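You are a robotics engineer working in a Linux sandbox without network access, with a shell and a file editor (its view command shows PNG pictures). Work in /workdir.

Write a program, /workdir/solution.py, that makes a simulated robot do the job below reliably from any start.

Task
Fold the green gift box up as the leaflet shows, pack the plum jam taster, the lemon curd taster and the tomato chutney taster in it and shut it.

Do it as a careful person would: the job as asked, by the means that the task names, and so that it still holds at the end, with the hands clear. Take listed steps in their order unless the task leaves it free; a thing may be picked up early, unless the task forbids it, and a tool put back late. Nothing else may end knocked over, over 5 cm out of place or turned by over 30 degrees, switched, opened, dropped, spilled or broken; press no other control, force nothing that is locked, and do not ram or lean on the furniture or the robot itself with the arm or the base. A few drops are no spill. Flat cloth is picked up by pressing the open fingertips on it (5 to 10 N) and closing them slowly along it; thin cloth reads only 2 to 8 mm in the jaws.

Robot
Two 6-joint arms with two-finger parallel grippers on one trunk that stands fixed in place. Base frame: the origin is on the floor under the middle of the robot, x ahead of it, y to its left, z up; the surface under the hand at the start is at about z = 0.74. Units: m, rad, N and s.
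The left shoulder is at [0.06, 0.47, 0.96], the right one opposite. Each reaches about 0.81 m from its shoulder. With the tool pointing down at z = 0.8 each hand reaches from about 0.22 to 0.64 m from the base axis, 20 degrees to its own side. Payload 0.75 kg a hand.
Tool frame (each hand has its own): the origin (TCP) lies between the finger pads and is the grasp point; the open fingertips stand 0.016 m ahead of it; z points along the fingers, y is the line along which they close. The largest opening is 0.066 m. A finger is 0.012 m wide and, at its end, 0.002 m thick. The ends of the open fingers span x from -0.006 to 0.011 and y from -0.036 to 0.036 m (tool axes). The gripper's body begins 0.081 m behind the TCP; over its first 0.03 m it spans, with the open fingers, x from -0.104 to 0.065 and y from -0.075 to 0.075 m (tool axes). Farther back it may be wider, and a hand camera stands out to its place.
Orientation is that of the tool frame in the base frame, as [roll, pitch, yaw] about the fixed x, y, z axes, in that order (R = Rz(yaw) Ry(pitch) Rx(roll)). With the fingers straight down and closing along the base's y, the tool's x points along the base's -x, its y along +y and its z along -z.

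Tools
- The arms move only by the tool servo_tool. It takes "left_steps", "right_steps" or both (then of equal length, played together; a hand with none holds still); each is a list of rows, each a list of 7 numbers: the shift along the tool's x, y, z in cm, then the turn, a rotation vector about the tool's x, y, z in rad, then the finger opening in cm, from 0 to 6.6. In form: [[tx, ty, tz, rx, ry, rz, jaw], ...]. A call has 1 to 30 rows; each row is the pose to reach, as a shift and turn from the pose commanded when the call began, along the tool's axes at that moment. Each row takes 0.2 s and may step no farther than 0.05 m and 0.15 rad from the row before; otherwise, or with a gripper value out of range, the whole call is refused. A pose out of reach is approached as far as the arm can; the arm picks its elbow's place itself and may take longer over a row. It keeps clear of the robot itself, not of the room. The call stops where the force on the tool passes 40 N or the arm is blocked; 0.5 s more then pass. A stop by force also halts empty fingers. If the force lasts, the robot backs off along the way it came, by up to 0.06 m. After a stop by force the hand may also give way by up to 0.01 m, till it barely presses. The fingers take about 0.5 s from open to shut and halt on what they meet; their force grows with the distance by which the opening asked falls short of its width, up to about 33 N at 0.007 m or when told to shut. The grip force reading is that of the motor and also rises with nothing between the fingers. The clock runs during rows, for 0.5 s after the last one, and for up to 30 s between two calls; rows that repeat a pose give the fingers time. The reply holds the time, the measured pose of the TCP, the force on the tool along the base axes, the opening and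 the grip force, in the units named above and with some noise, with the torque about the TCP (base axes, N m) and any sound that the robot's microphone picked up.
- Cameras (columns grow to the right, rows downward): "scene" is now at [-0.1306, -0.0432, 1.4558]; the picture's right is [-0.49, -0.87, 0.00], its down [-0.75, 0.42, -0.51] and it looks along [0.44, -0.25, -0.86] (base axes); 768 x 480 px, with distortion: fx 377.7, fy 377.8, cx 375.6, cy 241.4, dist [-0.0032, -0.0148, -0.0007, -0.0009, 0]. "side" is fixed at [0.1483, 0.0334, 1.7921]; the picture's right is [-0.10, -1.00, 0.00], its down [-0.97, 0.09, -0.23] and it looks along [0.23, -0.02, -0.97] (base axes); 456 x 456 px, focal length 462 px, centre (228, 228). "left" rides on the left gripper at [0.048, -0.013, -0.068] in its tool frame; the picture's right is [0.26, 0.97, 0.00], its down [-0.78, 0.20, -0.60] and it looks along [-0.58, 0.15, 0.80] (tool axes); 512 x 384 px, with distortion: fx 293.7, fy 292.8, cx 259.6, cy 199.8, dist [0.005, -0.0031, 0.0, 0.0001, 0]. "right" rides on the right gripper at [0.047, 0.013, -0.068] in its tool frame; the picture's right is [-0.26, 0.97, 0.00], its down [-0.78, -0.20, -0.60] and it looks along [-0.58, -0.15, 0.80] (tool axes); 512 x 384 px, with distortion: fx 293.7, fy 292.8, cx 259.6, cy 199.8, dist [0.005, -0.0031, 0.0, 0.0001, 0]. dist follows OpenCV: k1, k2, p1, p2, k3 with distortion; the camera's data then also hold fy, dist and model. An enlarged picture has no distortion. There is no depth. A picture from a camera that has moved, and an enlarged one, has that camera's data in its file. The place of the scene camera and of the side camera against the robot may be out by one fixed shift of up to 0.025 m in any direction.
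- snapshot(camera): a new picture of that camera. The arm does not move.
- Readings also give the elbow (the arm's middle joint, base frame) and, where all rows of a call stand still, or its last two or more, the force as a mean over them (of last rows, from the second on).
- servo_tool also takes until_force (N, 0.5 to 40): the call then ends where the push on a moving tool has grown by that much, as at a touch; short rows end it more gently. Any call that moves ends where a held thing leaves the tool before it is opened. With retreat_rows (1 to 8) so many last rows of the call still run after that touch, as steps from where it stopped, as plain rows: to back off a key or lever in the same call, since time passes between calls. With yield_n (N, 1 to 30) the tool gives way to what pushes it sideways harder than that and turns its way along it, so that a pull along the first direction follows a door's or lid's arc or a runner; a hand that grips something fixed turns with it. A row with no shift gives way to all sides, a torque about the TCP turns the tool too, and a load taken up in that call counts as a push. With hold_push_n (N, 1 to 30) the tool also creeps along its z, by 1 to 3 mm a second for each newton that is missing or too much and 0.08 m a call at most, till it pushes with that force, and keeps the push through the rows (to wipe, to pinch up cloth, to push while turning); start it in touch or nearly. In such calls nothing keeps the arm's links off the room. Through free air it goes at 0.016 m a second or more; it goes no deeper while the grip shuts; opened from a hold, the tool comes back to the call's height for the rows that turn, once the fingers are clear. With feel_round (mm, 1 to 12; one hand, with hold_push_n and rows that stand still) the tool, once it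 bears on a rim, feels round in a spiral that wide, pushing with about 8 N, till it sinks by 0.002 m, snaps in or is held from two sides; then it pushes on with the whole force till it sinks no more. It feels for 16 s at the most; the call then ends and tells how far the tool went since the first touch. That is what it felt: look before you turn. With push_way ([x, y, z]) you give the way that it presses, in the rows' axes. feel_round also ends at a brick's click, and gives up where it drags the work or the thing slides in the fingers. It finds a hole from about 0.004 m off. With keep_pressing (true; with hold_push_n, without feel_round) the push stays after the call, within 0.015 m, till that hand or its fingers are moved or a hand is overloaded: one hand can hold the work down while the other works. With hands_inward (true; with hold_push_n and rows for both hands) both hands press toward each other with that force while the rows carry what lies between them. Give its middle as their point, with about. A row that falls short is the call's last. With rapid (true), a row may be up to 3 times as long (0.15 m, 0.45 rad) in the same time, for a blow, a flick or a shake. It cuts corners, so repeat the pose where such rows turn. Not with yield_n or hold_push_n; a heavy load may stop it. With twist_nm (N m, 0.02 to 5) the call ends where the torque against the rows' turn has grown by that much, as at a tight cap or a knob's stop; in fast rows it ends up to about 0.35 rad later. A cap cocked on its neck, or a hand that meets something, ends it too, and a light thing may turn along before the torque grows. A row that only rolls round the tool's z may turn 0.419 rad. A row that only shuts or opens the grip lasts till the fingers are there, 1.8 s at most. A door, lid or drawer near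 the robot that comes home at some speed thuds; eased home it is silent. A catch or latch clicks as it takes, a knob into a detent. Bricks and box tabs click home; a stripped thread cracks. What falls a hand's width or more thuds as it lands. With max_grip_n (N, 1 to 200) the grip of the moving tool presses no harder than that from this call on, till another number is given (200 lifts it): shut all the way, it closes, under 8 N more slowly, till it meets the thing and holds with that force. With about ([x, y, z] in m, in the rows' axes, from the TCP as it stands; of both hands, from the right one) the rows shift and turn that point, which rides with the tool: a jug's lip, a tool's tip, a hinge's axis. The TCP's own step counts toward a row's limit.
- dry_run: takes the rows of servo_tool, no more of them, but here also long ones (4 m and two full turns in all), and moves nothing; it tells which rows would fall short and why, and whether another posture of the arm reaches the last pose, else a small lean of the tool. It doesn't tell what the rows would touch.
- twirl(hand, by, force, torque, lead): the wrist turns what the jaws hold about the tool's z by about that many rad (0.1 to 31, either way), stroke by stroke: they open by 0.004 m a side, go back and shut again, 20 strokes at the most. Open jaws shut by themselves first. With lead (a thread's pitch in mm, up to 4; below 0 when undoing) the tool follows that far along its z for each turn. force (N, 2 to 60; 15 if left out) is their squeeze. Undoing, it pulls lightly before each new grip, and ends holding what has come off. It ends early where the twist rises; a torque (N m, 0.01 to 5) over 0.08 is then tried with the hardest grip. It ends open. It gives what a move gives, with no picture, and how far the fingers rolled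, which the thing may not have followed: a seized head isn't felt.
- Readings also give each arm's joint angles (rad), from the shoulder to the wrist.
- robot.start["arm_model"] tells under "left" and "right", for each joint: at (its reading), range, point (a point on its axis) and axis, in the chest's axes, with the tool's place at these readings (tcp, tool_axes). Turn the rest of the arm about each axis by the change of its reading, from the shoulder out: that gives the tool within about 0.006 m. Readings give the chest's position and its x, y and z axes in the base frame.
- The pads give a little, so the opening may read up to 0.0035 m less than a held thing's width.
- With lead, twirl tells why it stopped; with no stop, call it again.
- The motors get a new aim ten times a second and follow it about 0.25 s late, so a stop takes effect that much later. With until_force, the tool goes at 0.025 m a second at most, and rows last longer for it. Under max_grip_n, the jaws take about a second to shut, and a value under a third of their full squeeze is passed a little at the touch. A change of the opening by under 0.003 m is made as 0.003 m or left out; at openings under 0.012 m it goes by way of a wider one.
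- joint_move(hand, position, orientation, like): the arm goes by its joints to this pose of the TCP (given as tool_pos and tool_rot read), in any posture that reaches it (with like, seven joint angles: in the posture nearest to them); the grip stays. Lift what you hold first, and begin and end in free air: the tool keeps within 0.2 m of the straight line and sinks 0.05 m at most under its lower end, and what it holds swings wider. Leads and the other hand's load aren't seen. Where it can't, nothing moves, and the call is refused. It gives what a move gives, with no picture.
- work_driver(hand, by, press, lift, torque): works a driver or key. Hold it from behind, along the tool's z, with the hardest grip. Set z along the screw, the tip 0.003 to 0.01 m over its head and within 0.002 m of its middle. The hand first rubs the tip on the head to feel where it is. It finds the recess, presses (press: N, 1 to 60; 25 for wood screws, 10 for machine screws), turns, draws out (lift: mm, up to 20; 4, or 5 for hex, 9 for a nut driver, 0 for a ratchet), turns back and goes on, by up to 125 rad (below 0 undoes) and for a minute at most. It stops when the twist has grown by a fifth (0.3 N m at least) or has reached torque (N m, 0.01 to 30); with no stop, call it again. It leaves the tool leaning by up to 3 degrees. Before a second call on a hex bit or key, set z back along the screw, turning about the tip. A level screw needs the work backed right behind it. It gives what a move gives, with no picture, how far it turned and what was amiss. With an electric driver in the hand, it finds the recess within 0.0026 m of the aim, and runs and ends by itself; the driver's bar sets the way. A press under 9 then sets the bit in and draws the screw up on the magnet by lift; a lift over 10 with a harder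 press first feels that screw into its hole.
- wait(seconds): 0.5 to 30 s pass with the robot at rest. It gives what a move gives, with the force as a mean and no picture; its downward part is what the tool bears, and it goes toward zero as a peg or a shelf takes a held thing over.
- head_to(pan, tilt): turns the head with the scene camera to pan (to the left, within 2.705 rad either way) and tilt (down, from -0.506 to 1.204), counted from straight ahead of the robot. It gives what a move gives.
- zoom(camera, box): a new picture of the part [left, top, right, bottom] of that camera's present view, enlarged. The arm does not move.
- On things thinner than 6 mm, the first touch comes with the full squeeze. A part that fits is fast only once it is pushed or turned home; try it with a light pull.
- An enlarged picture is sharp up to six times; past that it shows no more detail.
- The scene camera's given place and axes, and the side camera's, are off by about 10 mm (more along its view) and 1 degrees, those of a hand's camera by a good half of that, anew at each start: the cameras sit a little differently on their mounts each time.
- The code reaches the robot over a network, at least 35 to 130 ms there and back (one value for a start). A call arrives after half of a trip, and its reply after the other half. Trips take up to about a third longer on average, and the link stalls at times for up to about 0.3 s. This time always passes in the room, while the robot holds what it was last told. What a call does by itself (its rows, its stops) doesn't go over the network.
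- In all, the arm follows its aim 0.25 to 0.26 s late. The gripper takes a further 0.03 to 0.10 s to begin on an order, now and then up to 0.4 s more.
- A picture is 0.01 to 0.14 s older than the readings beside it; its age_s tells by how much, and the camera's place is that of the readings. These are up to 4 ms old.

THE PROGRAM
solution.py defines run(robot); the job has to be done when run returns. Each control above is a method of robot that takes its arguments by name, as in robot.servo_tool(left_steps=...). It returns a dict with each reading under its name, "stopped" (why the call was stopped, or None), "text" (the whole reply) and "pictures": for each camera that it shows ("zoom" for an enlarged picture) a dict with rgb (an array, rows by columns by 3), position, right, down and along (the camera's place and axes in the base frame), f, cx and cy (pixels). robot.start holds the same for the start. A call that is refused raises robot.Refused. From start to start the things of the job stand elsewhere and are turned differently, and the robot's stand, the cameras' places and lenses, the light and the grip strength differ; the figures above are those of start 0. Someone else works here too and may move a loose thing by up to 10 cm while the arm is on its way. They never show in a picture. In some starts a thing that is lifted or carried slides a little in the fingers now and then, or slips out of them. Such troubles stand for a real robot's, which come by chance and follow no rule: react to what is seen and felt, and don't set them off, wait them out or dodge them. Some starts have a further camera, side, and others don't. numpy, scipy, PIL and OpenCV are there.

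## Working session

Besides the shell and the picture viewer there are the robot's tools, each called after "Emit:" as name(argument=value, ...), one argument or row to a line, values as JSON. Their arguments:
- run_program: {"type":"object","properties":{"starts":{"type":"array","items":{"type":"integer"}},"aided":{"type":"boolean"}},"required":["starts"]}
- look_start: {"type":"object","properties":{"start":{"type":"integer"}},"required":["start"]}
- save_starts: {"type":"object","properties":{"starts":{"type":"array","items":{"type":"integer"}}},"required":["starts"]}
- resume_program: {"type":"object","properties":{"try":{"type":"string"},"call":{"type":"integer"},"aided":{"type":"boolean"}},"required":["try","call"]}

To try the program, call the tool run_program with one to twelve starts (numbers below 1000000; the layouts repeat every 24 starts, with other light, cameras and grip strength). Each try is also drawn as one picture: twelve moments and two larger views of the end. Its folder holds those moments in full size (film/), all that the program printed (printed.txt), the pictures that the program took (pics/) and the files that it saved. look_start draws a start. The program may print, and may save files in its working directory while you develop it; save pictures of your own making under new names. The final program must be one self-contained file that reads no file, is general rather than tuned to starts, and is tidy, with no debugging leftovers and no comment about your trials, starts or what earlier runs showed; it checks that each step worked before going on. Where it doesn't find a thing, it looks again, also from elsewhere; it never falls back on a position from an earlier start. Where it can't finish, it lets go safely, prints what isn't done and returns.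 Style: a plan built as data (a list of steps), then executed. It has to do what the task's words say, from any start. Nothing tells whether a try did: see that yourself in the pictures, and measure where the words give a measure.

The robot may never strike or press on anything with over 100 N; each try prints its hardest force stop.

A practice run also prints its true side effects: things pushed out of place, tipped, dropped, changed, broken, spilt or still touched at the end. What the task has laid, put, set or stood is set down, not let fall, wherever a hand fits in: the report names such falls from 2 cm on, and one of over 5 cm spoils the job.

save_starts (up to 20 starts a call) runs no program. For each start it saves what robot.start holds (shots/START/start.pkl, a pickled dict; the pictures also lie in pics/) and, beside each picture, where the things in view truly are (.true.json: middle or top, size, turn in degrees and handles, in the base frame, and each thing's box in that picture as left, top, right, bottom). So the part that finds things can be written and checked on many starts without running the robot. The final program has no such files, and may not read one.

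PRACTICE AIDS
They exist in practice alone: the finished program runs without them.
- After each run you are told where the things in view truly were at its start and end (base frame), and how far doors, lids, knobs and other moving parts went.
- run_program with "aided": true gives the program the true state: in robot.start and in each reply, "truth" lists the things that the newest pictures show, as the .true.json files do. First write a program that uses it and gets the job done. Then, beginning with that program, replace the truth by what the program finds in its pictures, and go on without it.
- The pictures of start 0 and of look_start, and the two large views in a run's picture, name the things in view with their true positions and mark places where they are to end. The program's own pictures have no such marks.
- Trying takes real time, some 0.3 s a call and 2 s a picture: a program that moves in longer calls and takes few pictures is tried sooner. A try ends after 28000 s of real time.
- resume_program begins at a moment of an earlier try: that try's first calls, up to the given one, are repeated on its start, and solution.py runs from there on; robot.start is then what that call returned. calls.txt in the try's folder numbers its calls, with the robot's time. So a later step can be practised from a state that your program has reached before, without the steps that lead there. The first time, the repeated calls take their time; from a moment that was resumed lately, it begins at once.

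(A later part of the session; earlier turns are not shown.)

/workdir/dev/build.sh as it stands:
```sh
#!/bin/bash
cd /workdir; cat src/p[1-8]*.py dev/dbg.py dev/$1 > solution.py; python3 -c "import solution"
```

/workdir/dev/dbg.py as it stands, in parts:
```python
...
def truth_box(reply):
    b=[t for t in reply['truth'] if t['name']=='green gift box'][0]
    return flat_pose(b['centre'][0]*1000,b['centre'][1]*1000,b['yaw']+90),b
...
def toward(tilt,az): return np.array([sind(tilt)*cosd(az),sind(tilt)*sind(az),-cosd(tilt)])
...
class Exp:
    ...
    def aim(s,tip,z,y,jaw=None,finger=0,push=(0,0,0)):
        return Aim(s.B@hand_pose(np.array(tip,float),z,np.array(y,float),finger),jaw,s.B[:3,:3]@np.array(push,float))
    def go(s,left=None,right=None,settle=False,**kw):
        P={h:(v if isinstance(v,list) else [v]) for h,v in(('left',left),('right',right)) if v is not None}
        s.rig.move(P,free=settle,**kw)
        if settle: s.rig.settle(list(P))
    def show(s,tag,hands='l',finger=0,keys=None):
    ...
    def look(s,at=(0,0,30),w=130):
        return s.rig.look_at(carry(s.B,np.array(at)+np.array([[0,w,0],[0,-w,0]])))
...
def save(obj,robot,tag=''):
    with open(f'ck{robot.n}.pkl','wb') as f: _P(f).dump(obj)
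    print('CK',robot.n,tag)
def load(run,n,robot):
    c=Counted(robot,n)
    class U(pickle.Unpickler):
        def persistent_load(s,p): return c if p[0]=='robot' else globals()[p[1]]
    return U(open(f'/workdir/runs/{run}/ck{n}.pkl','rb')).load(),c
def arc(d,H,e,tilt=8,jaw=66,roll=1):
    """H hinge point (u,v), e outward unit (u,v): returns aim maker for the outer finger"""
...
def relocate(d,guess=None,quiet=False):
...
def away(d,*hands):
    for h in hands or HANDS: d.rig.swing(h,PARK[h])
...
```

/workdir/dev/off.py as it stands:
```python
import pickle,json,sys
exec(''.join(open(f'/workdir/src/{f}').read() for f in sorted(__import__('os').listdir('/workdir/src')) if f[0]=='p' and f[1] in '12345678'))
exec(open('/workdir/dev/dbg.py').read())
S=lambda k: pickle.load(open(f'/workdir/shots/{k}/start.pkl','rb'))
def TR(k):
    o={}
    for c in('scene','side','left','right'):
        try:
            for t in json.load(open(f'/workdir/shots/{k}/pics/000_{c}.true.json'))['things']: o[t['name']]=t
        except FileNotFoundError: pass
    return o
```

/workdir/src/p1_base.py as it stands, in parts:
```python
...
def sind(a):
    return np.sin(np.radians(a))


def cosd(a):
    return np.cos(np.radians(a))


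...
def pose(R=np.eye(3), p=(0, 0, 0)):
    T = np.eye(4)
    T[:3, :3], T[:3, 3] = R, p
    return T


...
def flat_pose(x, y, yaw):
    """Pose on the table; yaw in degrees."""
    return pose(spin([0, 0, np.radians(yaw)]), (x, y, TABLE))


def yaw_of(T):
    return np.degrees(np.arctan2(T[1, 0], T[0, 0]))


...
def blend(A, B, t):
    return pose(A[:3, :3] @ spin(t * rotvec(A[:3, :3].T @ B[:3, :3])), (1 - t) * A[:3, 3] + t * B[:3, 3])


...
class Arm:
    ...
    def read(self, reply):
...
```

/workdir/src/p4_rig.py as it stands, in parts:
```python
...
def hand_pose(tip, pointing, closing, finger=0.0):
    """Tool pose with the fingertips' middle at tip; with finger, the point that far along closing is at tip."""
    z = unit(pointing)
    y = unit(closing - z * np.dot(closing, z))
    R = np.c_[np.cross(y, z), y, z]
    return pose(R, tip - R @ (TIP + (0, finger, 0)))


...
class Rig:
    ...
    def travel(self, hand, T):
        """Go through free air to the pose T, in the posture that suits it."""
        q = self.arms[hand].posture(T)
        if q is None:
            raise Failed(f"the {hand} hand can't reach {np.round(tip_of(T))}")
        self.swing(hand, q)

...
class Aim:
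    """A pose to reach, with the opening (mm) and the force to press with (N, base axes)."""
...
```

View /workdir/pics/m.png

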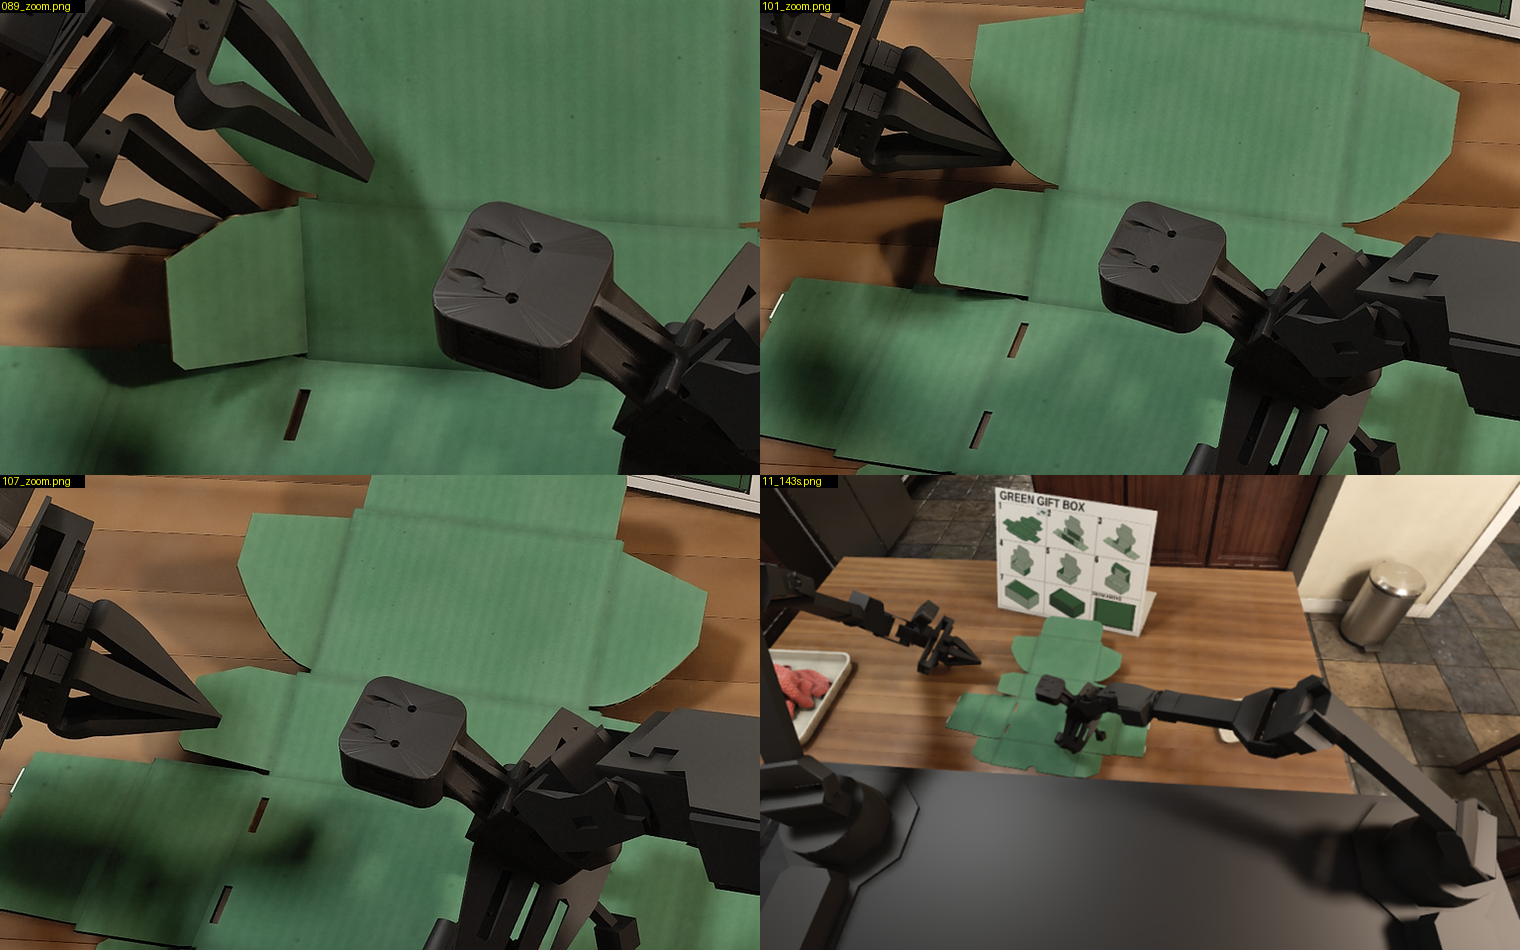

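```bash
cd /workdir && cat >> dev/dbg.py <<'E'
def fork(d,al,v,h=0,r=52,tilt=58,roll=None,f=0,jaw=66,fv=0):
    dd=np.array([cosd(al),0,sind(al)]); n=np.array([-sind(al),0,cosd(al)])
    z=toward(tilt,-90); roll=0.85*al if roll is None else roll
    y=cosd(roll)*toward(90-tilt,90)+sind(roll)*np.array([1.,0,0])
    return d.aim(np.array([56.5,v,1.5])+r*dd+(h-1.5)*n,z,y,jaw,jaw/2,push=f*n+(0,-fv,0))
E
cat > dev/e20.py <<'E'
def run(robot):
    d,robot=load('029_start0',69,robot)
    K=('bw','l','tf','llw','lbe')
    sh=lambda t: d.show(t,'l',d.rig.arms['left'].width/2,K)
    S=lambda *a,**k: fork(d,*a,**k)
    d.go(left=[S(0,160,20),S(0,150,5)],settle=True); sh('beside')
    d.go(left=[S(0,100,4),S(0,70,4)],pace=10); sh('in')
    for al,t,f in((20,62,1),(35,66,3),(50,70,4),(70,70,5),(90,70,5),(100,70,6),(110,70,6)):
        d.go(left=[S(al,72,-2,tilt=t,f=f)],pace=6); sh(f's{al}')
        if al in(50,110): d.look((60,0,80),200)
    d.go(left=[S(al,72,-3,tilt=70,roll=60) for al in(95,75,55,42)]+[S(42,170,-3,tilt=66,roll=45)],pace=10); sh('off')
    save(d,robot,'raised')
E
dev/build.sh e20.py
```

```text
(no output)
```

Emit:
resume_program(
  try="029_start0",
  call=69,
  aided=true,
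)

```text
start 0: the program ran to its end; ended at 145 s after 15 calls; force stops 0; side effects: gift is still touched; picture: runs/030_start0/film.png
truly, at the start (base frame, m): green gift box middle [0.322, 0.047, 0.741], turned -105.0 degrees; plum jam taster middle [0.404, -0.336, 0.764], turned 13.0 degrees; green gift box inside top [0.326, 0.046, 0.743], turned -105.0 degrees; lemon curd taster middle [0.39, -0.274, 0.764], turned 13.0 degrees; tomato chutney taster middle [0.376, -0.213, 0.764], turned 13.0 degrees; green gift box back wall middle [0.408, 0.024, 0.741], turned to -0.0 degrees (shut 90.0, open 0.0); green gift box right back ear middle [0.377, -0.087, 0.741], turned to 0.0 degrees (shut 90.0, open 0.0); green gift box right outer wall middle [0.29, -0.075, 0.741], turned to -0.0 degrees (shut 90.0, open 0.0); taster tray middle [0.39, -0.274, 0.746], turned 13.0 degrees; green gift box right wall top middle [0.281, -0.11, 0.741], turned to 0.0 degrees (shut 90.0, open 0.0); green gift box front wall middle [0.236, 0.069, 0.741], turned to 0.0 degrees (shut 90.0, open 0.0); green gift box lid middle [0.493, 0.002, 0.741], turned to -0.0 degrees (shut 90.0, open 0.0); green gift box right front ear middle [0.208, -0.042, 0.741], turned to -0.0 degrees (shut 90.0, open 0.0); green gift box right lid wing middle [0.466, -0.1, 0.741], turned to 0.0 degrees (shut 90.0, open 0.0); green gift box right inner wall middle [0.272, -0.144, 0.741], turned to 0.0 degrees (shut 90.0, open 0.0); green gift box left back ear middle [0.436, 0.136, 0.741], turned to 0.0 degrees (shut 90.0, open 0.0)
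truly, at the end (base frame, m): green gift box middle [0.335, 0.215, 0.741], turned -88.0 degrees; plum jam taster middle [0.404, -0.336, 0.764], turned 13.0 degrees; green gift box inside top [0.339, 0.215, 0.743], turned -88.0 degrees; lemon curd taster middle [0.39, -0.274, 0.764], turned 13.0 degrees; tomato chutney taster middle [0.376, -0.213, 0.764], turned 13.0 degrees; green gift box left back ear middle [0.404, 0.33, 0.77], turned to 20.7 degrees (shut 90.0, open 0.0); green gift box right outer wall middle [0.339, 0.089, 0.742], turned to 0.1 degrees (shut 90.0, open 0.0); green gift box left lid wing middle [0.471, 0.325, 0.829], turned to 0.8 degrees (shut 90.0, open 0.0); green gift box front wall middle [0.247, 0.212, 0.742], turned to 0.7 degrees (shut 90.0, open 0.0); green gift box right front ear middle [0.251, 0.097, 0.742], turned to 0.0 degrees (shut 90.0, open 0.0); green gift box right wall top middle [0.34, 0.053, 0.742], turned to 0.3 degrees (shut 90.0, open 0.0); green gift box left wall top middle [0.331, 0.377, 0.742], turned to 0.3 degrees (shut 90.0, open 0.0); green gift box back wall middle [0.414, 0.217, 0.765], turned to 46.5 degrees (shut 90.0, open 0.0); green gift box left inner wall middle [0.33, 0.412, 0.742], turned to 0.0 degrees (shut 90.0, open 0.0); green gift box right back ear middle [0.417, 0.102, 0.764], turned to 0.1 degrees (shut 90.0, open 0.0); green gift box left outer wall middle [0.332, 0.341, 0.741], turned to -0.0 degrees (shut 90.0, open 0.0)
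truly, parts that move: green gift box back wall turns from 90 (shut) to 0 (open) degrees: -0 at the start, -0 to 97.2 on the way, 46.5 at the end; green gift box right back ear turns from 90 (shut) to 0 (open) degrees: 0 at the start, 0 to 0.1 on the way, 0.1 at the end; green gift box right outer wall turns from 90 (shut) to 0 (open) degrees: -0 at the start, -0 to 0.1 on the way, 0.1 at the end; green gift box right wall top turns from 90 (shut) to 0 (open) degrees: 0 at the start, 0 to 0.3 on the way, 0.3 at the end; green gift box front wall turns from 90 (shut) to 0 (open) degrees: 0 at the start, 0 to 0.7 on the way, 0.7 at the end; green gift box lid turns from 90 (shut) to 0 (open) degrees: -0 at the start, -0.4 to -0 on the way, -0.4 at the end; green gift box right front ear turns from 90 (shut) to 0 (open) degrees: -0 at the start, -0 to -0 on the way, 0 at the end; green gift box right lid wing turns from 90 (shut) to 0 (open) degrees: 0 at the start, 0 to 0 on the way, 0 at the end
beside l goal[109 150   5] at[107.8 149.    5.2] F[1 0 1] | box [-1 -2  1] 1 0 bw=19.3 lbe=21.1 llw=0.0
in l goal[108  70   4] at[106.7  68.5   4.3] F[ 0  1 -2] | box [-1 -2  1] 1 0 bw=19.3 l=-0.0 lbe=30.0 llw=0.0
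s20 l goal[107  72  16] at[106.9  72.4  15.7] F[ 3  0 -4] | box [-1 -2  2] 1 0 bw=24.9 l=-0.0 lbe=23.0 llw=0.0
s35 l goal[101  72  28] at[99.8 72.  28. ] F[ 5  0 -6] | box [-1 -2  2] 1 0 bw=37.7 l=-0.0 lbe=21.7 llw=-3.0
s50 l goal[93 72 39] at[89.6 73.2 38.9] F[ 7  0 -8] | box [-2 -2  2] 1 0 bw=51.3 l=-0.3 lbe=21.2 llw=-9.4
s70 l goal[78 72 49] at[72.6 74.1 47.4] F[ 7  1 -6] | box [-2 -1  2] 1 1 bw=71.5 l=-0.3 lbe=21.2 llw=0.4
s90 l goal[60 72 53] at[52.5 73.1 50.6] F[ 5  0 -5] | box [-2 -1  2] 1 0 bw=95.7 l=-0.3 lbe=21.2 llw=0.4
s100 l goal[51 72 53] at[46.4 75.1 51.2] F[9 3 2] | box [-5  0  2] 3 0 bw=96.6 l=-0.3 lbe=21.1 llw=0.4
s110 l goal[42 72 52] at[42.2 76.6 51.2] F[10  1  5] | box [-6  1  2] 4 0 bw=97.2 l=-0.4 lbe=20.9 llw=0.4
off l goal[ 98 170  33] at[100.2 171.8  33.6] F[ 0  0 -2] | box [-7  1  1] 4 0 bw=46.5 lbe=20.7 llw=0.8
CK 84 raised
```

```bash
cd /workdir && cat >> dev/dbg.py <<'E'
def turn2(d,to,P=16,u=-5):
    def A(B,sg,z,f=0):
        tilt=10 if sg>0 else 28
        return Aim(B@hand_pose(np.array([u,sg*135,z]),toward(tilt,-90*sg),np.array([-sg*1.,0,0])*-1),50,(0,0,-f))
    both=lambda L,**k: d.go(left=[A(B,1,z,f) for B,z,f in L],right=[A(B,-1,z,f) for B,z,f in L],**k)
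    B=d.B
    for h,sg in(('left',1),('right',-1)): d.rig.travel(h,A(B,sg,130).pose)
    both([(B,12,0)],settle=True)
    both([(B,4,0),(B,4,P)]+[(blend(B,to,t),4,P) for t in(.25,.5,.75,1)],pace=6)
    both([(to,4,0),(to,15,0),(to,130,0)],pace=20)
def true_box(d):
    d.B=truth_box(d.rig.reply)[0]; print('box',d.B[:2,3],yaw_of(d.B))
def lift(d,hand,dz=120):
    T=d.rig.arms[hand].goal
    d.go(**{hand:[Aim(T),Aim(pose(p=(0,0,12))@T),Aim(pose(p=(0,0,dz))@T@pose(p=(0,0,-20)))]},pace=20)
def pin(d,at=(0,-60),hand='right',tilt=30,P=20,jaw=60,az=90,high=130):
    sg=1 if hand=='left' else -1
    z=toward(tilt,-az*sg); y=np.cross(z,(0,0,1.))*-1
    A=lambda h,f=0: d.aim((*at,h),z,y,jaw,push=(0,0,-f))
    d.rig.travel(hand,A(high).pose@pose(p=(0,0,-20)))
    d.go(**{hand:[A(16)]},settle=True); d.go(**{hand:[A(3+5*sind(tilt)),A(3+5*sind(tilt),P)]},pace=4); d.show('pin',hand[0])
    return A
E
sed -i 's/np.array(\[-sg\*1.,0,0\])\*-1),50/np.array([sg*1.,0,0])),50/' dev/dbg.py
cat > dev/e21.py <<'E'
def run(robot):
    d,robot=load('030_start0',84,robot)
    lift(d,'right'); lift(d,'left'); true_box(d)
    turn2(d,flat_pose(378,212,0)); away(d); true_box(d); relocate(d); save(d,robot,'moved')
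    pin(d,(10,-115),P=24,tilt=32,jaw=50); save(d,robot,'pinned')
    K=('fw','lfe','rfe')
    L=arc(d,(-56.5,-15+45),(-1,0),tilt=8)
    sh=lambda t: d.show(t,'l',d.rig.arms['left'].width/2,K)
    R=64;F=6
    d.rig.travel('left',L(R+5,0,h=130).pose)
    d.go(left=[L(R+5,0,h=8)],settle=True); d.look((-60,0,0),160)
    d.go(left=L(R+5,0),pace=3); sh('land')
    d.go(left=[L(R,0,h=0.3),L(R,0,1,7),L(R,0,1,7),L(R,0,F,7)],pace=2,ease=0.004); sh('seat')
    d.go(left=[L(R,al,F) for al in (6,12,20,30,40,50)],pace=5,ease=0.005); sh('up')
    d.go(left=[L(R,48),L(R+8,35),L(R+9,15),L(R+7,0,h=5)],pace=8); sh('off')
    P=lambda a: L(64,a,dz=-12) if a<70 else L(52,a,tilt=np.interp(a,(70,150),(8,25)),jaw=np.interp(a,(70,150),(66,35)))
    for rng in((20,30,45,60),(75,90),(105,120),(135,),(150,),(165,),(175,),(160,140,120,105,90,75,60)):
        d.go(left=[P(a) for a in rng],pace=8); sh(str(rng[-1]))
    d.go(left=L(64,60,dz=90)); sh('end'); save(d,robot,'front'); d.look((0,0,30),240)
E
dev/build.sh e21.py; python3 - <<'E'
exec(open('/workdir/dev/off.py').read())
for sg in(1,-1): print(hand_pose(np.zeros(3),toward(20,-90*sg),np.array([sg*1.,0,0]))[:3,0])
E
```

```text
[ 0.   0.9 -0.3]
[ 0.  -0.9 -0.3]
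```

Emit:
resume_program(
  try="030_start0",
  call=84,
  aided=true,
)

```text
start 0: the program crashed; ended at 197 s after 33 calls; force stops 0; side effects: gift right side is still touched; picture: runs/031_start0/film.png
truly, at the start (base frame, m): green gift box middle [0.322, 0.047, 0.741], turned -105.0 degrees; plum jam taster middle [0.404, -0.336, 0.764], turned 13.0 degrees; green gift box inside top [0.326, 0.046, 0.743], turned -105.0 degrees; lemon curd taster middle [0.39, -0.274, 0.764], turned 13.0 degrees; tomato chutney taster middle [0.376, -0.213, 0.764], turned 13.0 degrees; green gift box back wall middle [0.408, 0.024, 0.741], turned to -0.0 degrees (shut 90.0, open 0.0); green gift box right back ear middle [0.377, -0.087, 0.741], turned to 0.0 degrees (shut 90.0, open 0.0); green gift box right outer wall middle [0.29, -0.075, 0.741], turned to -0.0 degrees (shut 90.0, open 0.0); taster tray middle [0.39, -0.274, 0.746], turned 13.0 degrees; green gift box right wall top middle [0.281, -0.11, 0.741], turned to 0.0 degrees (shut 90.0, open 0.0); green gift box front wall middle [0.236, 0.069, 0.741], turned to 0.0 degrees (shut 90.0, open 0.0); green gift box lid middle [0.493, 0.002, 0.741], turned to -0.0 degrees (shut 90.0, open 0.0); green gift box right front ear middle [0.208, -0.042, 0.741], turned to -0.0 degrees (shut 90.0, open 0.0); green gift box right lid wing middle [0.466, -0.1, 0.741], turned to 0.0 degrees (shut 90.0, open 0.0); green gift box right inner wall middle [0.272, -0.144, 0.741], turned to 0.0 degrees (shut 90.0, open 0.0); green gift box left back ear middle [0.436, 0.136, 0.741], turned to 0.0 degrees (shut 90.0, open 0.0)
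truly, at the end (base frame, m): green gift box middle [0.38, 0.212, 0.742], turned -94.0 degrees; plum jam taster middle [0.404, -0.336, 0.764], turned 13.0 degrees; green gift box inside top [0.384, 0.212, 0.743], turned -94.0 degrees; lemon curd taster middle [0.39, -0.274, 0.764], turned 13.0 degrees; tomato chutney taster middle [0.376, -0.213, 0.764], turned 13.0 degrees; green gift box right outer wall middle [0.37, 0.086, 0.741], turned to -0.0 degrees (shut 90.0, open 0.0); green gift box right wall top middle [0.367, 0.051, 0.741], turned to 0.3 degrees (shut 90.0, open 0.0); green gift box right back ear middle [0.45, 0.091, 0.763], turned to 0.3 degrees (shut 90.0, open 0.0); green gift box right inner wall middle [0.364, 0.015, 0.742], turned to 0.0 degrees (shut 90.0, open 0.0); green gift box front wall middle [0.292, 0.219, 0.749], turned to 12.7 degrees (shut 90.0, open 0.0); green gift box right front ear middle [0.284, 0.104, 0.749], turned to 1.1 degrees (shut 90.0, open 0.0); green gift box left outer wall middle [0.39, 0.337, 0.742], turned to 0.0 degrees (shut 90.0, open 0.0); green gift box back wall middle [0.46, 0.206, 0.764], turned to 43.1 degrees (shut 90.0, open 0.0); green gift box left front ear middle [0.302, 0.333, 0.748], turned to 0.0 degrees (shut 90.0, open 0.0); green gift box left back ear middle [0.462, 0.319, 0.769], turned to 20.6 degrees (shut 90.0, open 0.0); green gift box left wall top middle [0.392, 0.373, 0.742], turned to 0.2 degrees (shut 90.0, open 0.0)
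truly, parts that move: green gift box back wall turns from 90 (shut) to 0 (open) degrees: -0 at the start, -0 to 97.2 on the way, 43.1 at the end; green gift box right back ear turns from 90 (shut) to 0 (open) degrees: 0 at the start, 0 to 0.3 on the way, 0.3 at the end; green gift box right outer wall turns from 90 (shut) to 0 (open) degrees: -0 at the start, -0 to 3.8 on the way, -0 at the end; green gift box right wall top turns from 90 (shut) to 0 (open) degrees: 0 at the start, 0 to 0.3 on the way, 0.3 at the end; green gift box front wall turns from 90 (shut) to 0 (open) degrees: 0 at the start, 0 to 36.9 on the way, 12.7 at the end; green gift box lid turns from 90 (shut) to 0 (open) degrees: -0 at the start, -0.4 to -0 on the way, -0.2 at the end; green gift box right front ear turns from 90 (shut) to 0 (open) degrees: -0 at the start, -0 to 1.1 on the way, 1.1 at the end; green gift box right lid wing turns from 90 (shut) to 0 (open) degrees: 0 at the start, -0.8 to 0 on the way, -0.8 at the end
box [337. 217.] 1.0
box [372. 215.] -2.0
box [371.5 215.6] -1.7 truth [372. 215.] -2 n 189
CK 97 moved
pin r goal[  10 -115    6] at[  10.5 -115.6    5.9] F[-1  3 21] | box [ 1 -1  2] 1 0 bw=43.8 fw=0.7 lbe=20.7 rlw=-0.8
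CK 103 pinned
land l goal[-125   30    0] at[-124.4   29.7    1.2] F[0 2 1] | box [ 1 -1  2] 1 0 fw=0.7 lfe=0.0 rfe=0.0
seat l goal[-121   30    0] at[-121.8   29.3    0.8] F[-17   1  18] | box [ 1 -2  2] 1 0 fw=0.7 lfe=0.0 rfe=0.0
up l goal[-99  30  50] at[-98.2  30.9  46.9] F[-4  0 -4] | box [ 9 -3  8] -2 4 fw=36.9 lfe=0.0 rfe=1.1
off l goal[-127   30    5] at[-125.9   29.     5.7] F[ 0 -1  1] | box [ 9 -3  2] -2 0 fw=12.7 lfe=0.0 rfe=1.1
60 l goal[-90  30  44] at[-86.8  27.3  46.7] F[ 0  1 -2] | box [ 9 -3  2] -2 0 fw=12.7 lfe=0.0 rfe=1.1
90 l goal[-58  30  53] at[-57.4  29.4  55.2] F[ 2 -1 -2] | box [ 9 -3  2] -2 0 fw=12.7 lfe=0.0 rfe=1.1
120 l goal[-32  30  47] at[-31.7  28.5  48.3] F[0 0 1] | box [ 9 -3  2] -2 0 fw=12.7 lfe=0.0 rfe=1.1
135 l goal[-21  30  39] at[-19.9  30.2  38. ] F[ 0 -1  2] | box [ 9 -3  2] -2 0 fw=12.7 lfe=0.0 rfe=1.1
Traceback (most recent call last):
  File "solution.py", line 873, in run
    d.go(left=[P(a) for a in rng],pace=8); sh(str(rng[-1]))
    ~~~~^^^^^^^^^^^^^^^^^^^^^^^^^^^^^^^^^
  File "solution.py", line 684, in go
    s.rig.move(P,free=settle,**kw)
    ~~~~~~~~~~^^^^^^^^^^^^^^^^^^^^
  File "solution.py", line 567, in move
    rows = self.plan_rows(paths, pace)
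  File "solution.py", line 560, in plan_rows
    raise Failed(f"the {hand} hand can't get to {np.round(tip_of(T))}")
<run_path>.Failed: the left hand can't get to [376. 246. 776.]
```

```bash
cd /workdir && cat >> dev/dbg.py <<'E'
def pusher(d,H,e,R,s=12,roll=1):
    e=np.array([*e,0.]); up=np.array([0,0,1.]); H=np.array([*H,1.5])
    def P(al,tilt=15,jaw=66,f=0,out=0):
        dd=e*cosd(al)+up*sind(al); n=up*cosd(al)-e*sind(al)
        b=max(al,90-tilt-6)
        p=H+R*dd-1.5*n-s*(e*cosd(b)+up*sind(b))+out*e
        p[2]=max(p[2],2.5)
        return d.aim(p,-e*sind(tilt)-up*cosd(tilt),roll*e,jaw,roll*jaw/2,push=f*n)
    return P
E
cat > dev/e22.py <<'E'
def run(robot):
    d,robot=load('031_start0',103,robot)
    K=('fw','lfe','rfe')
    L=arc(d,(-55.5,0),(-1,0),tilt=8)
    sh=lambda t: d.show(t,'l',d.rig.arms['left'].width/2,K)
    R=64;F=3
    d.rig.travel('left',L(R+5,0,h=130).pose)
    d.go(left=[L(R+5,0,h=8)],settle=True); d.look((-60,0,0),160)
    d.go(left=L(R+5,0,h=0.5),pace=3); sh('land')
    d.go(left=[L(R,0,h=0.8),L(R,0,0,2,h=0.5),L(R,0,F,2,h=0.5)],pace=2,ease=0.004); sh('seat')
    d.go(left=[L(R,al,F) for al in (6,12,20)],pace=5,ease=0.005); sh('up')
    d.go(left=[L(R,al,F) for al in (30,40)],pace=5,ease=0.005); sh('up')
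    d.go(left=[L(R,38),L(R+8,25),L(R+10,10),L(R+9,0,h=4)],pace=8); sh('off'); true_box(d); save(d,robot,'hooked')
    Q=pusher(d,(-56.5,0),(-1,0),64)
    P=lambda a: Q(a,tilt=np.interp(a,(70,150),(15,20)),jaw=np.interp(a,(70,150),(66,40)))
    for rng in((12,20,30,45,60),(75,90),(105,120),(135,),(150,),(165,),(175,),(160,140,120,105,90,75,60)):
        d.go(left=[P(a) for a in rng],pace=8); sh(str(rng[-1]))
    d.go(left=L(64,60,dz=90)); sh('end'); save(d,robot,'front'); d.look((0,0,30),240)
E
dev/build.sh e22.py
```

```text
(no output)
```

Emit:
resume_program(
  try="031_start0",
  call=103,
  aided=true,
)

```text
start 0: the program crashed; ended at 190 s after 11 calls; force stops 0; side effects: gift right side is still touched; picture: runs/032_start0/film.png
truly, at the start (base frame, m): green gift box middle [0.322, 0.047, 0.741], turned -105.0 degrees; plum jam taster middle [0.404, -0.336, 0.764], turned 13.0 degrees; green gift box inside top [0.326, 0.046, 0.743], turned -105.0 degrees; lemon curd taster middle [0.39, -0.274, 0.764], turned 13.0 degrees; tomato chutney taster middle [0.376, -0.213, 0.764], turned 13.0 degrees; green gift box back wall middle [0.408, 0.024, 0.741], turned to -0.0 degrees (shut 90.0, open 0.0); green gift box right back ear middle [0.377, -0.087, 0.741], turned to 0.0 degrees (shut 90.0, open 0.0); green gift box right outer wall middle [0.29, -0.075, 0.741], turned to -0.0 degrees (shut 90.0, open 0.0); taster tray middle [0.39, -0.274, 0.746], turned 13.0 degrees; green gift box right wall top middle [0.281, -0.11, 0.741], turned to 0.0 degrees (shut 90.0, open 0.0); green gift box front wall middle [0.236, 0.069, 0.741], turned to 0.0 degrees (shut 90.0, open 0.0); green gift box lid middle [0.493, 0.002, 0.741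], turned to -0.0 degrees (shut 90.0, open 0.0); green gift box right front ear middle [0.208, -0.042, 0.741], turned to -0.0 degrees (shut 90.0, open 0.0); green gift box right lid wing middle [0.466, -0.1, 0.741], turned to 0.0 degrees (shut 90.0, open 0.0); green gift box right inner wall middle [0.272, -0.144, 0.741], turned to 0.0 degrees (shut 90.0, open 0.0); green gift box left back ear middle [0.436, 0.136, 0.741], turned to 0.0 degrees (shut 90.0, open 0.0)
truly, at the end (base frame, m): green gift box middle [0.372, 0.214, 0.741], turned -91.0 degrees; plum jam taster middle [0.404, -0.336, 0.764], turned 13.0 degrees; green gift box inside top [0.376, 0.214, 0.743], turned -91.0 degrees; lemon curd taster middle [0.39, -0.274, 0.764], turned 13.0 degrees; tomato chutney taster middle [0.376, -0.213, 0.764], turned 13.0 degrees; green gift box right outer wall middle [0.369, 0.089, 0.741], turned to -0.0 degrees (shut 90.0, open 0.0); green gift box front wall middle [0.283, 0.217, 0.742], turned to 1.0 degrees (shut 90.0, open 0.0); green gift box right wall top middle [0.368, 0.053, 0.741], turned to 0.3 degrees (shut 90.0, open 0.0); green gift box right back ear middle [0.448, 0.097, 0.763], turned to 0.1 degrees (shut 90.0, open 0.0); green gift box right inner wall middle [0.367, 0.017, 0.742], turned to 0.0 degrees (shut 90.0, open 0.0); green gift box right front ear middle [0.281, 0.102, 0.743], turned to 1.2 degrees (shut 90.0, open 0.0); green gift box left front ear middle [0.287, 0.332, 0.742], turned to 0.0 degrees (shut 90.0, open 0.0); green gift box back wall middle [0.452, 0.212, 0.764], turned to 43.5 degrees (shut 90.0, open 0.0); green gift box right lid wing middle [0.513, 0.105, 0.824], turned to -0.8 degrees (shut 90.0, open 0.0); green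 gift box left outer wall middle [0.375, 0.34, 0.742], turned to 0.1 degrees (shut 90.0, open 0.0); green gift box left wall top middle [0.376, 0.376, 0.742], turned to 0.2 degrees (shut 90.0, open 0.0)
truly, parts that move: green gift box back wall turns from 90 (shut) to 0 (open) degrees: -0 at the start, -0 to 46.5 on the way, 43.5 at the end; green gift box right back ear turns from 90 (shut) to 0 (open) degrees: 0 at the start, 0 to 0.1 on the way, 0.1 at the end; green gift box right outer wall turns from 90 (shut) to 0 (open) degrees: -0 at the start, -0 to 0.1 on the way, -0 at the end; green gift box right wall top turns from 90 (shut) to 0 (open) degrees: 0 at the start, 0 to 0.3 on the way, 0.3 at the end; green gift box front wall turns from 90 (shut) to 0 (open) degrees: 0 at the start, 0 to 1 on the way, 1 at the end; green gift box lid turns from 90 (shut) to 0 (open) degrees: -0 at the start, -0.2 to -0 on the way, -0.2 at the end; green gift box right front ear turns from 90 (shut) to 0 (open) degrees: -0 at the start, -0 to 1.2 on the way, 1.2 at the end; green gift box right lid wing turns from 90 (shut) to 0 (open) degrees: 0 at the start, -0.8 to 0 on the way, -0.8 at the end
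land l goal[-124    0    1] at[-123.1   -1.4    2. ] F[-1  2  2] | box [ 1 -1  2] 1 0 fw=0.7 lfe=0.0 rfe=0.0
seat l goal[-120    0    1] at[-116.    -0.8    0.9] F[-4  1  1] | box [ 1 -1  2] 1 0 fw=0.7 lfe=0.0 rfe=0.0
up l goal[-116    0   22] at[-107.9   -0.4   25.4] F[ 0  0 -2] | box [ 1 -2  1] 1 0 fw=1.0 lfe=0.0 rfe=1.2
up l goal[-105    0   42] at[-98.4  -0.4  42.6] F[ 0  0 -1] | box [ 1 -2  1] 1 0 fw=1.0 lfe=0.0 rfe=1.2
off l goal[-128    0    4] at[-126.8   -1.5    4.8] F[ 1 -1  2] | box [ 1 -2  1] 1 0 fw=1.0 lfe=0.0 rfe=1.2
box [372. 214.] -1.0
CK 114 hooked
Traceback (most recent call last):
  File "solution.py", line 881, in run
    d.go(left=[P(a) for a in rng],pace=8); sh(str(rng[-1]))
    ~~~~^^^^^^^^^^^^^^^^^^^^^^^^^^^^^^^^^
  File "solution.py", line 684, in go
    s.rig.move(P,free=settle,**kw)
    ~~~~~~~~~~^^^^^^^^^^^^^^^^^^^^
  File "solution.py", line 567, in move
    rows = self.plan_rows(paths, pace)
  File "solution.py", line 560, in plan_rows
    raise Failed(f"the {hand} hand can't get to {np.round(tip_of(T))}")
<run_path>.Failed: the left hand can't get to [289. 215. 751.]
```

```bash
cd /workdir && sed -i 's/L=arc(d,(-55.5,0),(-1,0),tilt=8)/L=arc(d,(-55.5,35),(-1,0),tilt=8,roll=-1)/; s/Q=pusher(d,(-56.5,0),(-1,0),64)/Q=pusher(d,(-56.5,60),(-1,0),64,roll=-1)/; s/d.rig.arms\[.left.\].width\/2,K/-d.rig.arms["left"].width\/2,K/' dev/e22.py && dev/build.sh e22.py && grep -n "sh=lambda" dev/e22.py
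```

```text
5:    sh=lambda t: d.show(t,'l',-d.rig.arms["left"].width/2,K)
```

Emit:
resume_program(
  try="031_start0",
  call=103,
  aided=true,
)

```text
start 0: the program ran to its end; ended at 206 s after 21 calls; force stops 0; side effects: gift right side is still touched; picture: runs/033_start0/film.png
truly, at the start (base frame, m): green gift box middle [0.322, 0.047, 0.741], turned -105.0 degrees; plum jam taster middle [0.404, -0.336, 0.764], turned 13.0 degrees; green gift box inside top [0.326, 0.046, 0.743], turned -105.0 degrees; lemon curd taster middle [0.39, -0.274, 0.764], turned 13.0 degrees; tomato chutney taster middle [0.376, -0.213, 0.764], turned 13.0 degrees; green gift box back wall middle [0.408, 0.024, 0.741], turned to -0.0 degrees (shut 90.0, open 0.0); green gift box right back ear middle [0.377, -0.087, 0.741], turned to 0.0 degrees (shut 90.0, open 0.0); green gift box right outer wall middle [0.29, -0.075, 0.741], turned to -0.0 degrees (shut 90.0, open 0.0); taster tray middle [0.39, -0.274, 0.746], turned 13.0 degrees; green gift box right wall top middle [0.281, -0.11, 0.741], turned to 0.0 degrees (shut 90.0, open 0.0); green gift box front wall middle [0.236, 0.069, 0.741], turned to 0.0 degrees (shut 90.0, open 0.0); green gift box lid middle [0.493, 0.002, 0.741], turned to -0.0 degrees (shut 90.0, open 0.0); green gift box right front ear middle [0.208, -0.042, 0.741], turned to -0.0 degrees (shut 90.0, open 0.0); green gift box right lid wing middle [0.466, -0.1, 0.741], turned to 0.0 degrees (shut 90.0, open 0.0); green gift box right inner wall middle [0.272, -0.144, 0.741], turned to 0.0 degrees (shut 90.0, open 0.0); green gift box left back ear middle [0.436, 0.136, 0.741], turned to 0.0 degrees (shut 90.0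, open 0.0)
truly, at the end (base frame, m): green gift box middle [0.375, 0.213, 0.742], turned -93.0 degrees; plum jam taster middle [0.404, -0.336, 0.764], turned 13.0 degrees; green gift box inside top [0.379, 0.213, 0.743], turned -93.0 degrees; lemon curd taster middle [0.39, -0.274, 0.764], turned 13.0 degrees; tomato chutney taster middle [0.376, -0.213, 0.764], turned 13.0 degrees; green gift box right outer wall middle [0.369, 0.087, 0.741], turned to -0.0 degrees (shut 90.0, open 0.0); green gift box right wall top middle [0.367, 0.052, 0.741], turned to 0.3 degrees (shut 90.0, open 0.0); green gift box right back ear middle [0.449, 0.095, 0.763], turned to 0.2 degrees (shut 90.0, open 0.0); green gift box right inner wall middle [0.366, 0.016, 0.742], turned to 0.0 degrees (shut 90.0, open 0.0); green gift box right front ear middle [0.282, 0.103, 0.742], turned to 1.1 degrees (shut 90.0, open 0.0); green gift box back wall middle [0.455, 0.21, 0.764], turned to 43.3 degrees (shut 90.0, open 0.0); green gift box right lid wing middle [0.514, 0.101, 0.823], turned to -0.8 degrees (shut 90.0, open 0.0); green gift box front wall middle [0.286, 0.217, 0.742], turned to 0.0 degrees (shut 90.0, open 0.0); green gift box left front ear middle [0.293, 0.332, 0.742], turned to 0.0 degrees (shut 90.0, open 0.0); green gift box lid middle [0.519, 0.207, 0.824], turned to -0.2 degrees (shut 90.0, open 0.0); green gift box left outer wall middle [0.381, 0.339, 0.742], turned to -0.0 degrees (shut 90.0, open 0.0)
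truly, parts that move: green gift box back wall turns from 90 (shut) to 0 (open) degrees: -0 at the start, -0 to 43.8 on the way, 43.3 at the end; green gift box right back ear turns from 90 (shut) to 0 (open) degrees: 0 at the start, 0 to 0.3 on the way, 0.2 at the end; green gift box right outer wall turns from 90 (shut) to 0 (open) degrees: -0 at the start, -0 to 3.9 on the way, -0 at the end; green gift box right wall top turns from 90 (shut) to 0 (open) degrees: 0 at the start, 0 to 0.3 on the way, 0.3 at the end; green gift box front wall turns from 90 (shut) to 0 (open) degrees: 0 at the start, 0 to 12.3 on the way, 0 at the end; green gift box lid turns from 90 (shut) to 0 (open) degrees: -0 at the start, -0.2 to -0 on the way, -0.2 at the end; green gift box right front ear turns from 90 (shut) to 0 (open) degrees: -0 at the start, -0 to 2.8 on the way, 1.1 at the end; green gift box right lid wing turns from 90 (shut) to 0 (open) degrees: 0 at the start, -0.8 to 0 on the way, -0.8 at the end
land l goal[-124   35    1] at[-125.4   34.1    1.6] F[-1  0  2] | box [ 1 -1  2] 1 0 fw=0.7 lfe=0.0 rfe=0.0
seat l goal[-120   35    1] at[-119.1   34.     0.9] F[-8  1  6] | box [ 1 -2  2] 0 0 fw=0.6 lfe=0.0 rfe=0.0
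up l goal[-116   35   22] at[-115.1   34.8   22.5] F[-4 -1 -6] | box [ 4 -3  8] -1 4 fw=12.3 lfe=0.0 rfe=2.8
up l goal[-105   35   42] at[-99.1  34.7  42.7] F[ 0  0 -2] | box [ 4 -3  2] -1 0 fw=0.0 lfe=0.0 rfe=1.1
off l goal[-128   35    4] at[-128.6   35.7    4.2] F[1 0 2] | box [ 4 -3  2] -1 0 fw=0.0 lfe=0.0 rfe=1.1
box [375. 213.] -3.0000000000000004
CK 114 hooked
60 l goal[-85  60  45] at[-82.3  57.9  48.1] F[ 0  0 -3] | box [0 0 2] 0 0 fw=0.0 lfe=0.0 rfe=1.1
90 l goal[-58  60  54] at[-55.1  58.8  54.4] F[-2  1  1] | box [0 0 2] 0 0 fw=0.0 lfe=0.0 rfe=1.1
120 l goal[-32  60  47] at[-30.3  58.1  48.1] F[-3  1  1] | box [0 0 2] 0 0 fw=0.0 lfe=0.0 rfe=1.1
135 l goal[-21  60  39] at[-19.3  60.1  38.3] F[-2  3  2] | box [0 0 2] 0 0 fw=0.0 lfe=0.0 rfe=1.1
150 l goal[-12  60  29] at[-9.8 57.8 29.2] F[-2  2  2] | box [0 0 2] 0 0 fw=0.0 lfe=0.0 rfe=1.1
165 l goal[-7 60 16] at[-4.7 60.3 17.5] F[-2  0  1] | box [0 0 2] 0 0 fw=0.0 lfe=0.0 rfe=1.1
175 l goal[-5 60  8] at[-2.1 60.3  7.3] F[-2  1  1] | box [0 0 2] 0 0 fw=0.0 lfe=0.0 rfe=1.1
60 l goal[-85  60  45] at[-85.6  58.4  46.1] F[ 3 -2 -1] | box [0 0 2] 0 0 fw=0.0 lfe=0.0 rfe=1.1
end l goal[-88  35 146] at[-87.8  33.8 146.7] F[ 1  1 -2] | box [0 0 2] 0 0 fw=0.0 lfe=0.0 rfe=1.1
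CK 123 front
```

```bash
cd /workdir && cat > dev/e23.py <<'E'
def run(robot):
    d,robot=load('031_start0',97,robot)
    pin(d,(30,-62),P=24,tilt=40,jaw=22,az=80); save(d,robot,'pinned')
    K=('fw','lfe','rfe')
    L=arc(d,(-56.5,-40),(-1,0),tilt=8,roll=-1)
    sh=lambda t: d.show(t,'l',-d.rig.arms["left"].width/2,K)
    R=64;F=5
    d.rig.travel('left',L(R+5,0,h=130).pose)
    d.go(left=[L(R+5,0,h=8)],settle=True); d.look((-60,0,0),160)
    d.go(left=L(R+5,0,h=0.3),pace=3); sh('land')
    d.go(left=[L(R,0,h=0.6),L(R,0,0,2,h=0.3),L(R,0,F,2,h=0.3)],pace=2,ease=0.004); sh('seat')
    d.go(left=[L(R,al,F) for al in (6,12,20)],pace=5,ease=0.005); sh('up')
    d.go(left=[L(R,al,F) for al in (30,40,50)],pace=5,ease=0.005); sh('up')
    d.go(left=[L(R,48),L(R+8,25),L(R+10,10),L(R+9,0,h=8)],pace=8); sh('off'); save(d,robot,'hooked')
    Q=pusher(d,(-56.5,62),(-1,0),64,roll=-1)
    P=lambda a,out=0: Q(a,tilt=np.interp(a,(70,150),(15,20)),jaw=np.interp(a,(70,150),(66,40)),out=out)
    for rng in((12,20,30,45,60),(75,90),(105,120),(135,),(150,),(165,),(175,),(160,140,120,105,90,75,60)):
        d.go(left=([P(12,10)] if rng[0]==12 else [])+[P(a) for a in rng],pace=8); sh(str(rng[-1]))
    d.go(left=L(64,60,dz=90)); sh('end'); save(d,robot,'front'); d.look((0,0,30),240)
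E
dev/build.sh e23.py
```

```text
(no output)
```

Emit:
resume_program(
  try="031_start0",
  call=97,
  aided=true,
)

```text
start 0: the program crashed; ended at 203 s after 23 calls; force stops 1, the hardest at 48 N; side effects: gift is still touched; gift front is still touched; gift right front ear is still touched; picture: runs/034_start0/film.png
truly, at the start (base frame, m): green gift box middle [0.322, 0.047, 0.741], turned -105.0 degrees; plum jam taster middle [0.404, -0.336, 0.764], turned 13.0 degrees; green gift box inside top [0.326, 0.046, 0.743], turned -105.0 degrees; lemon curd taster middle [0.39, -0.274, 0.764], turned 13.0 degrees; tomato chutney taster middle [0.376, -0.213, 0.764], turned 13.0 degrees; green gift box back wall middle [0.408, 0.024, 0.741], turned to -0.0 degrees (shut 90.0, open 0.0); green gift box right back ear middle [0.377, -0.087, 0.741], turned to 0.0 degrees (shut 90.0, open 0.0); green gift box right outer wall middle [0.29, -0.075, 0.741], turned to -0.0 degrees (shut 90.0, open 0.0); taster tray middle [0.39, -0.274, 0.746], turned 13.0 degrees; green gift box right wall top middle [0.281, -0.11, 0.741], turned to 0.0 degrees (shut 90.0, open 0.0); green gift box front wall middle [0.236, 0.069, 0.741], turned to 0.0 degrees (shut 90.0, open 0.0); green gift box lid middle [0.493, 0.002, 0.741], turned to -0.0 degrees (shut 90.0, open 0.0); green gift box right front ear middle [0.208, -0.042, 0.741], turned to -0.0 degrees (shut 90.0, open 0.0); green gift box right lid wing middle [0.466, -0.1, 0.741], turned to 0.0 degrees (shut 90.0, open 0.0); green gift box right inner wall middle [0.272, -0.144, 0.741], turned to 0.0 degrees (shut 90.0, open 0.0); green gift box left back ear middle [0.436, 0.136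, 0.741], turned to 0.0 degrees (shut 90.0, open 0.0)
truly, at the end (base frame, m): green gift box middle [0.376, 0.213, 0.741], turned -94.0 degrees; plum jam taster middle [0.404, -0.336, 0.764], turned 13.0 degrees; green gift box inside top [0.38, 0.213, 0.743], turned -94.0 degrees; lemon curd taster middle [0.39, -0.274, 0.764], turned 13.0 degrees; tomato chutney taster middle [0.376, -0.213, 0.764], turned 13.0 degrees; green gift box right outer wall middle [0.368, 0.087, 0.741], turned to 0.0 degrees (shut 90.0, open 0.0); green gift box right back ear middle [0.447, 0.093, 0.763], turned to 0.1 degrees (shut 90.0, open 0.0); green gift box left front ear middle [0.347, 0.328, 0.768], turned to -25.0 degrees (shut 90.0, open 0.0); green gift box front wall middle [0.346, 0.215, 0.76], turned to 145.4 degrees (shut 90.0, open 0.0); green gift box right front ear middle [0.328, 0.108, 0.773], turned to -42.8 degrees (shut 90.0, open 0.0); green gift box left outer wall middle [0.384, 0.339, 0.742], turned to 0.2 degrees (shut 90.0, open 0.0); green gift box back wall middle [0.456, 0.208, 0.764], turned to 43.6 degrees (shut 90.0, open 0.0); green gift box left back ear middle [0.456, 0.321, 0.769], turned to 20.7 degrees (shut 90.0, open 0.0); green gift box right wall top middle [0.365, 0.051, 0.742], turned to 0.3 degrees (shut 90.0, open 0.0); green gift box left wall top middle [0.387, 0.374, 0.742], turned to 0.3 degrees (shut 90.0, open 0.0); green gift box right inner wall middle [0.363, 0.016, 0.742], turned to 0.0 degrees (shut 90.0, open 0.0)
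truly, parts that move: green gift box back wall turns from 90 (shut) to 0 (open) degrees: -0 at the start, -0 to 46.5 on the way, 43.6 at the end; green gift box right back ear turns from 90 (shut) to 0 (open) degrees: 0 at the start, 0 to 0.1 on the way, 0.1 at the end; green gift box right outer wall turns from 90 (shut) to 0 (open) degrees: -0 at the start, -0 to 0.1 on the way, 0 at the end; green gift box right wall top turns from 90 (shut) to 0 (open) degrees: 0 at the start, 0 to 0.3 on the way, 0.3 at the end; green gift box front wall turns from 90 (shut) to 0 (open) degrees: 0 at the start, 0 to 145.4 on the way, 145.4 at the end; green gift box lid turns from 90 (shut) to 0 (open) degrees: -0 at the start, -0.2 to -0 on the way, -0.2 at the end; green gift box right front ear turns from 90 (shut) to 0 (open) degrees: -0 at the start, -45.4 to -0 on the way, -42.8 at the end; green gift box right lid wing turns from 90 (shut) to 0 (open) degrees: 0 at the start, -0.8 to 0 on the way, -0.8 at the end
pin r goal[ 30 -62   6] at[ 30.5 -63.1   6.7] F[ 5 11 22] | box [ 1 -2  1] 1 0 bw=43.7 fw=0.7 lbe=20.7 rlw=-0.8
CK 103 pinned
land l goal[-125  -40    0] at[-127.9  -38.2    1.3] F[-2  1 10] | box [ 1 -2  1] 1 0 fw=0.7 lfe=0.0 rfe=0.0
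seat l goal[-120  -40    0] at[-123.   -38.2    1.3] F[-6  2  2] | box [ 1 -2  1] 1 0 fw=0.7 lfe=0.0 rfe=0.0
up l goal[-117  -40   22] at[-117.2  -37.5   18.2] F[-8  0 -5] | box [ 1 -2  1] 1 0 fw=16.2 lfe=0.0 rfe=0.0
up l goal[-99 -40  50] at[-102.2  -37.5   45.3] F[-8  3  1] | box [ 1 -2  1] 0 0 fw=43.9 lfe=0.0 rfe=0.0
off l goal[-129  -40    8] at[-130.3  -40.     8.8] F[2 0 2] | box [ 1 -2  1] 0 0 fw=17.2 lfe=0.0 rfe=0.0
CK 114 hooked
60 l goal[-85  62  45] at[-89.8  62.   43. ] F[-4  1 -4] | box [ 1 -2  1] 0 0 fw=54.7 lfe=0.0 rfe=0.0
90 l goal[-58  62  53] at[-63.1  61.1  51.8] F[-7  2  2] | box [ 2 -2  1] 0 0 fw=81.6 lfe=0.0 rfe=0.0
120 l goal[-32  62  47] at[-33.9  60.7  45.9] F[-5  2  4] | box [ 2 -2  1] 0 0 fw=116.0 lfe=0.0 rfe=0.0
135 l goal[-21  62  39] at[-21.7  60.3  39.2] F[-4  1  6] | box [ 2 -2  1] 0 0 fw=131.7 lfe=0.0 rfe=-8.3
150 l goal[-12  62  29] at[-11.4  59.8  30.9] F[-7  2 12] | box [ 3 -2  1] -1 0 fw=145.1 lfe=-22.3 rfe=-45.4
Traceback (most recent call last):
  File "solution.py", line 882, in run
    d.go(left=([P(12,10)] if rng[0]==12 else [])+[P(a) for a in rng],pace=8); sh(str(rng[-1]))
    ~~~~^^^^^^^^^^^^^^^^^^^^^^^^^^^^^^^^^^^^^^^^^^^^^^^^^^^^^^^^^^^^^^^^^^^^
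  File "solution.py", line 684, in go
    s.rig.move(P,free=settle,**kw)
    ~~~~~~~~~~^^^^^^^^^^^^^^^^^^^^
  File "solution.py", line 583, in move
    raise Failed(f"a move was stopped: {self.reply['stopped']}")
<run_path>.Failed: a move was stopped: stopped in row 2 (left hand): the force on the tool passed its limit at 48 N (the readings are from after the stop); the commanded pose is now the measured one
```

```bash
cd /workdir && cat > dev/e24.py <<'E'
def run(robot):
    d,robot=load('034_start0',114,robot)
    K=('fw','lfe','rfe')
    sh=lambda t: d.show(t,'l',-d.rig.arms["left"].width/2,K)
    Q=pusher(d,(-55,40),(-1,0),64,roll=-1,s=8)
    P=lambda a,out=0,f=0: Q(a,tilt=np.interp(a,(70,150),(15,20)),jaw=np.interp(a,(70,150),(66,40)),out=out,f=f)
    d.go(left=[P(12,10)]+[P(a) for a in (12,20,30,45,60,75,90,105,120,130)],pace=8); sh('130')
    T=d.rig.arms['right'].goal
    d.go(right=[Aim(T),Aim(pose(p=(0,0,10))@T),Aim(pose(p=(10,-60,100))@T)],pace=15); sh('unpinned'); save(d,robot,'130')
    for a in(135,140,145,150,155,160,165,170,175):
        d.go(left=P(a),pace=8); sh(str(a))
        if d.rig.arms['left'].force[2]>24: break
    d.look((-20,0,20),170)
    d.go(left=[P(a) for a in (140,120,105,90,75,60)],pace=8); sh('back')
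    lift(d,'left'); sh('end'); save(d,robot,'front'); d.look((0,0,30),240)
E
dev/build.sh e24.py
```

```text
(no output)
```

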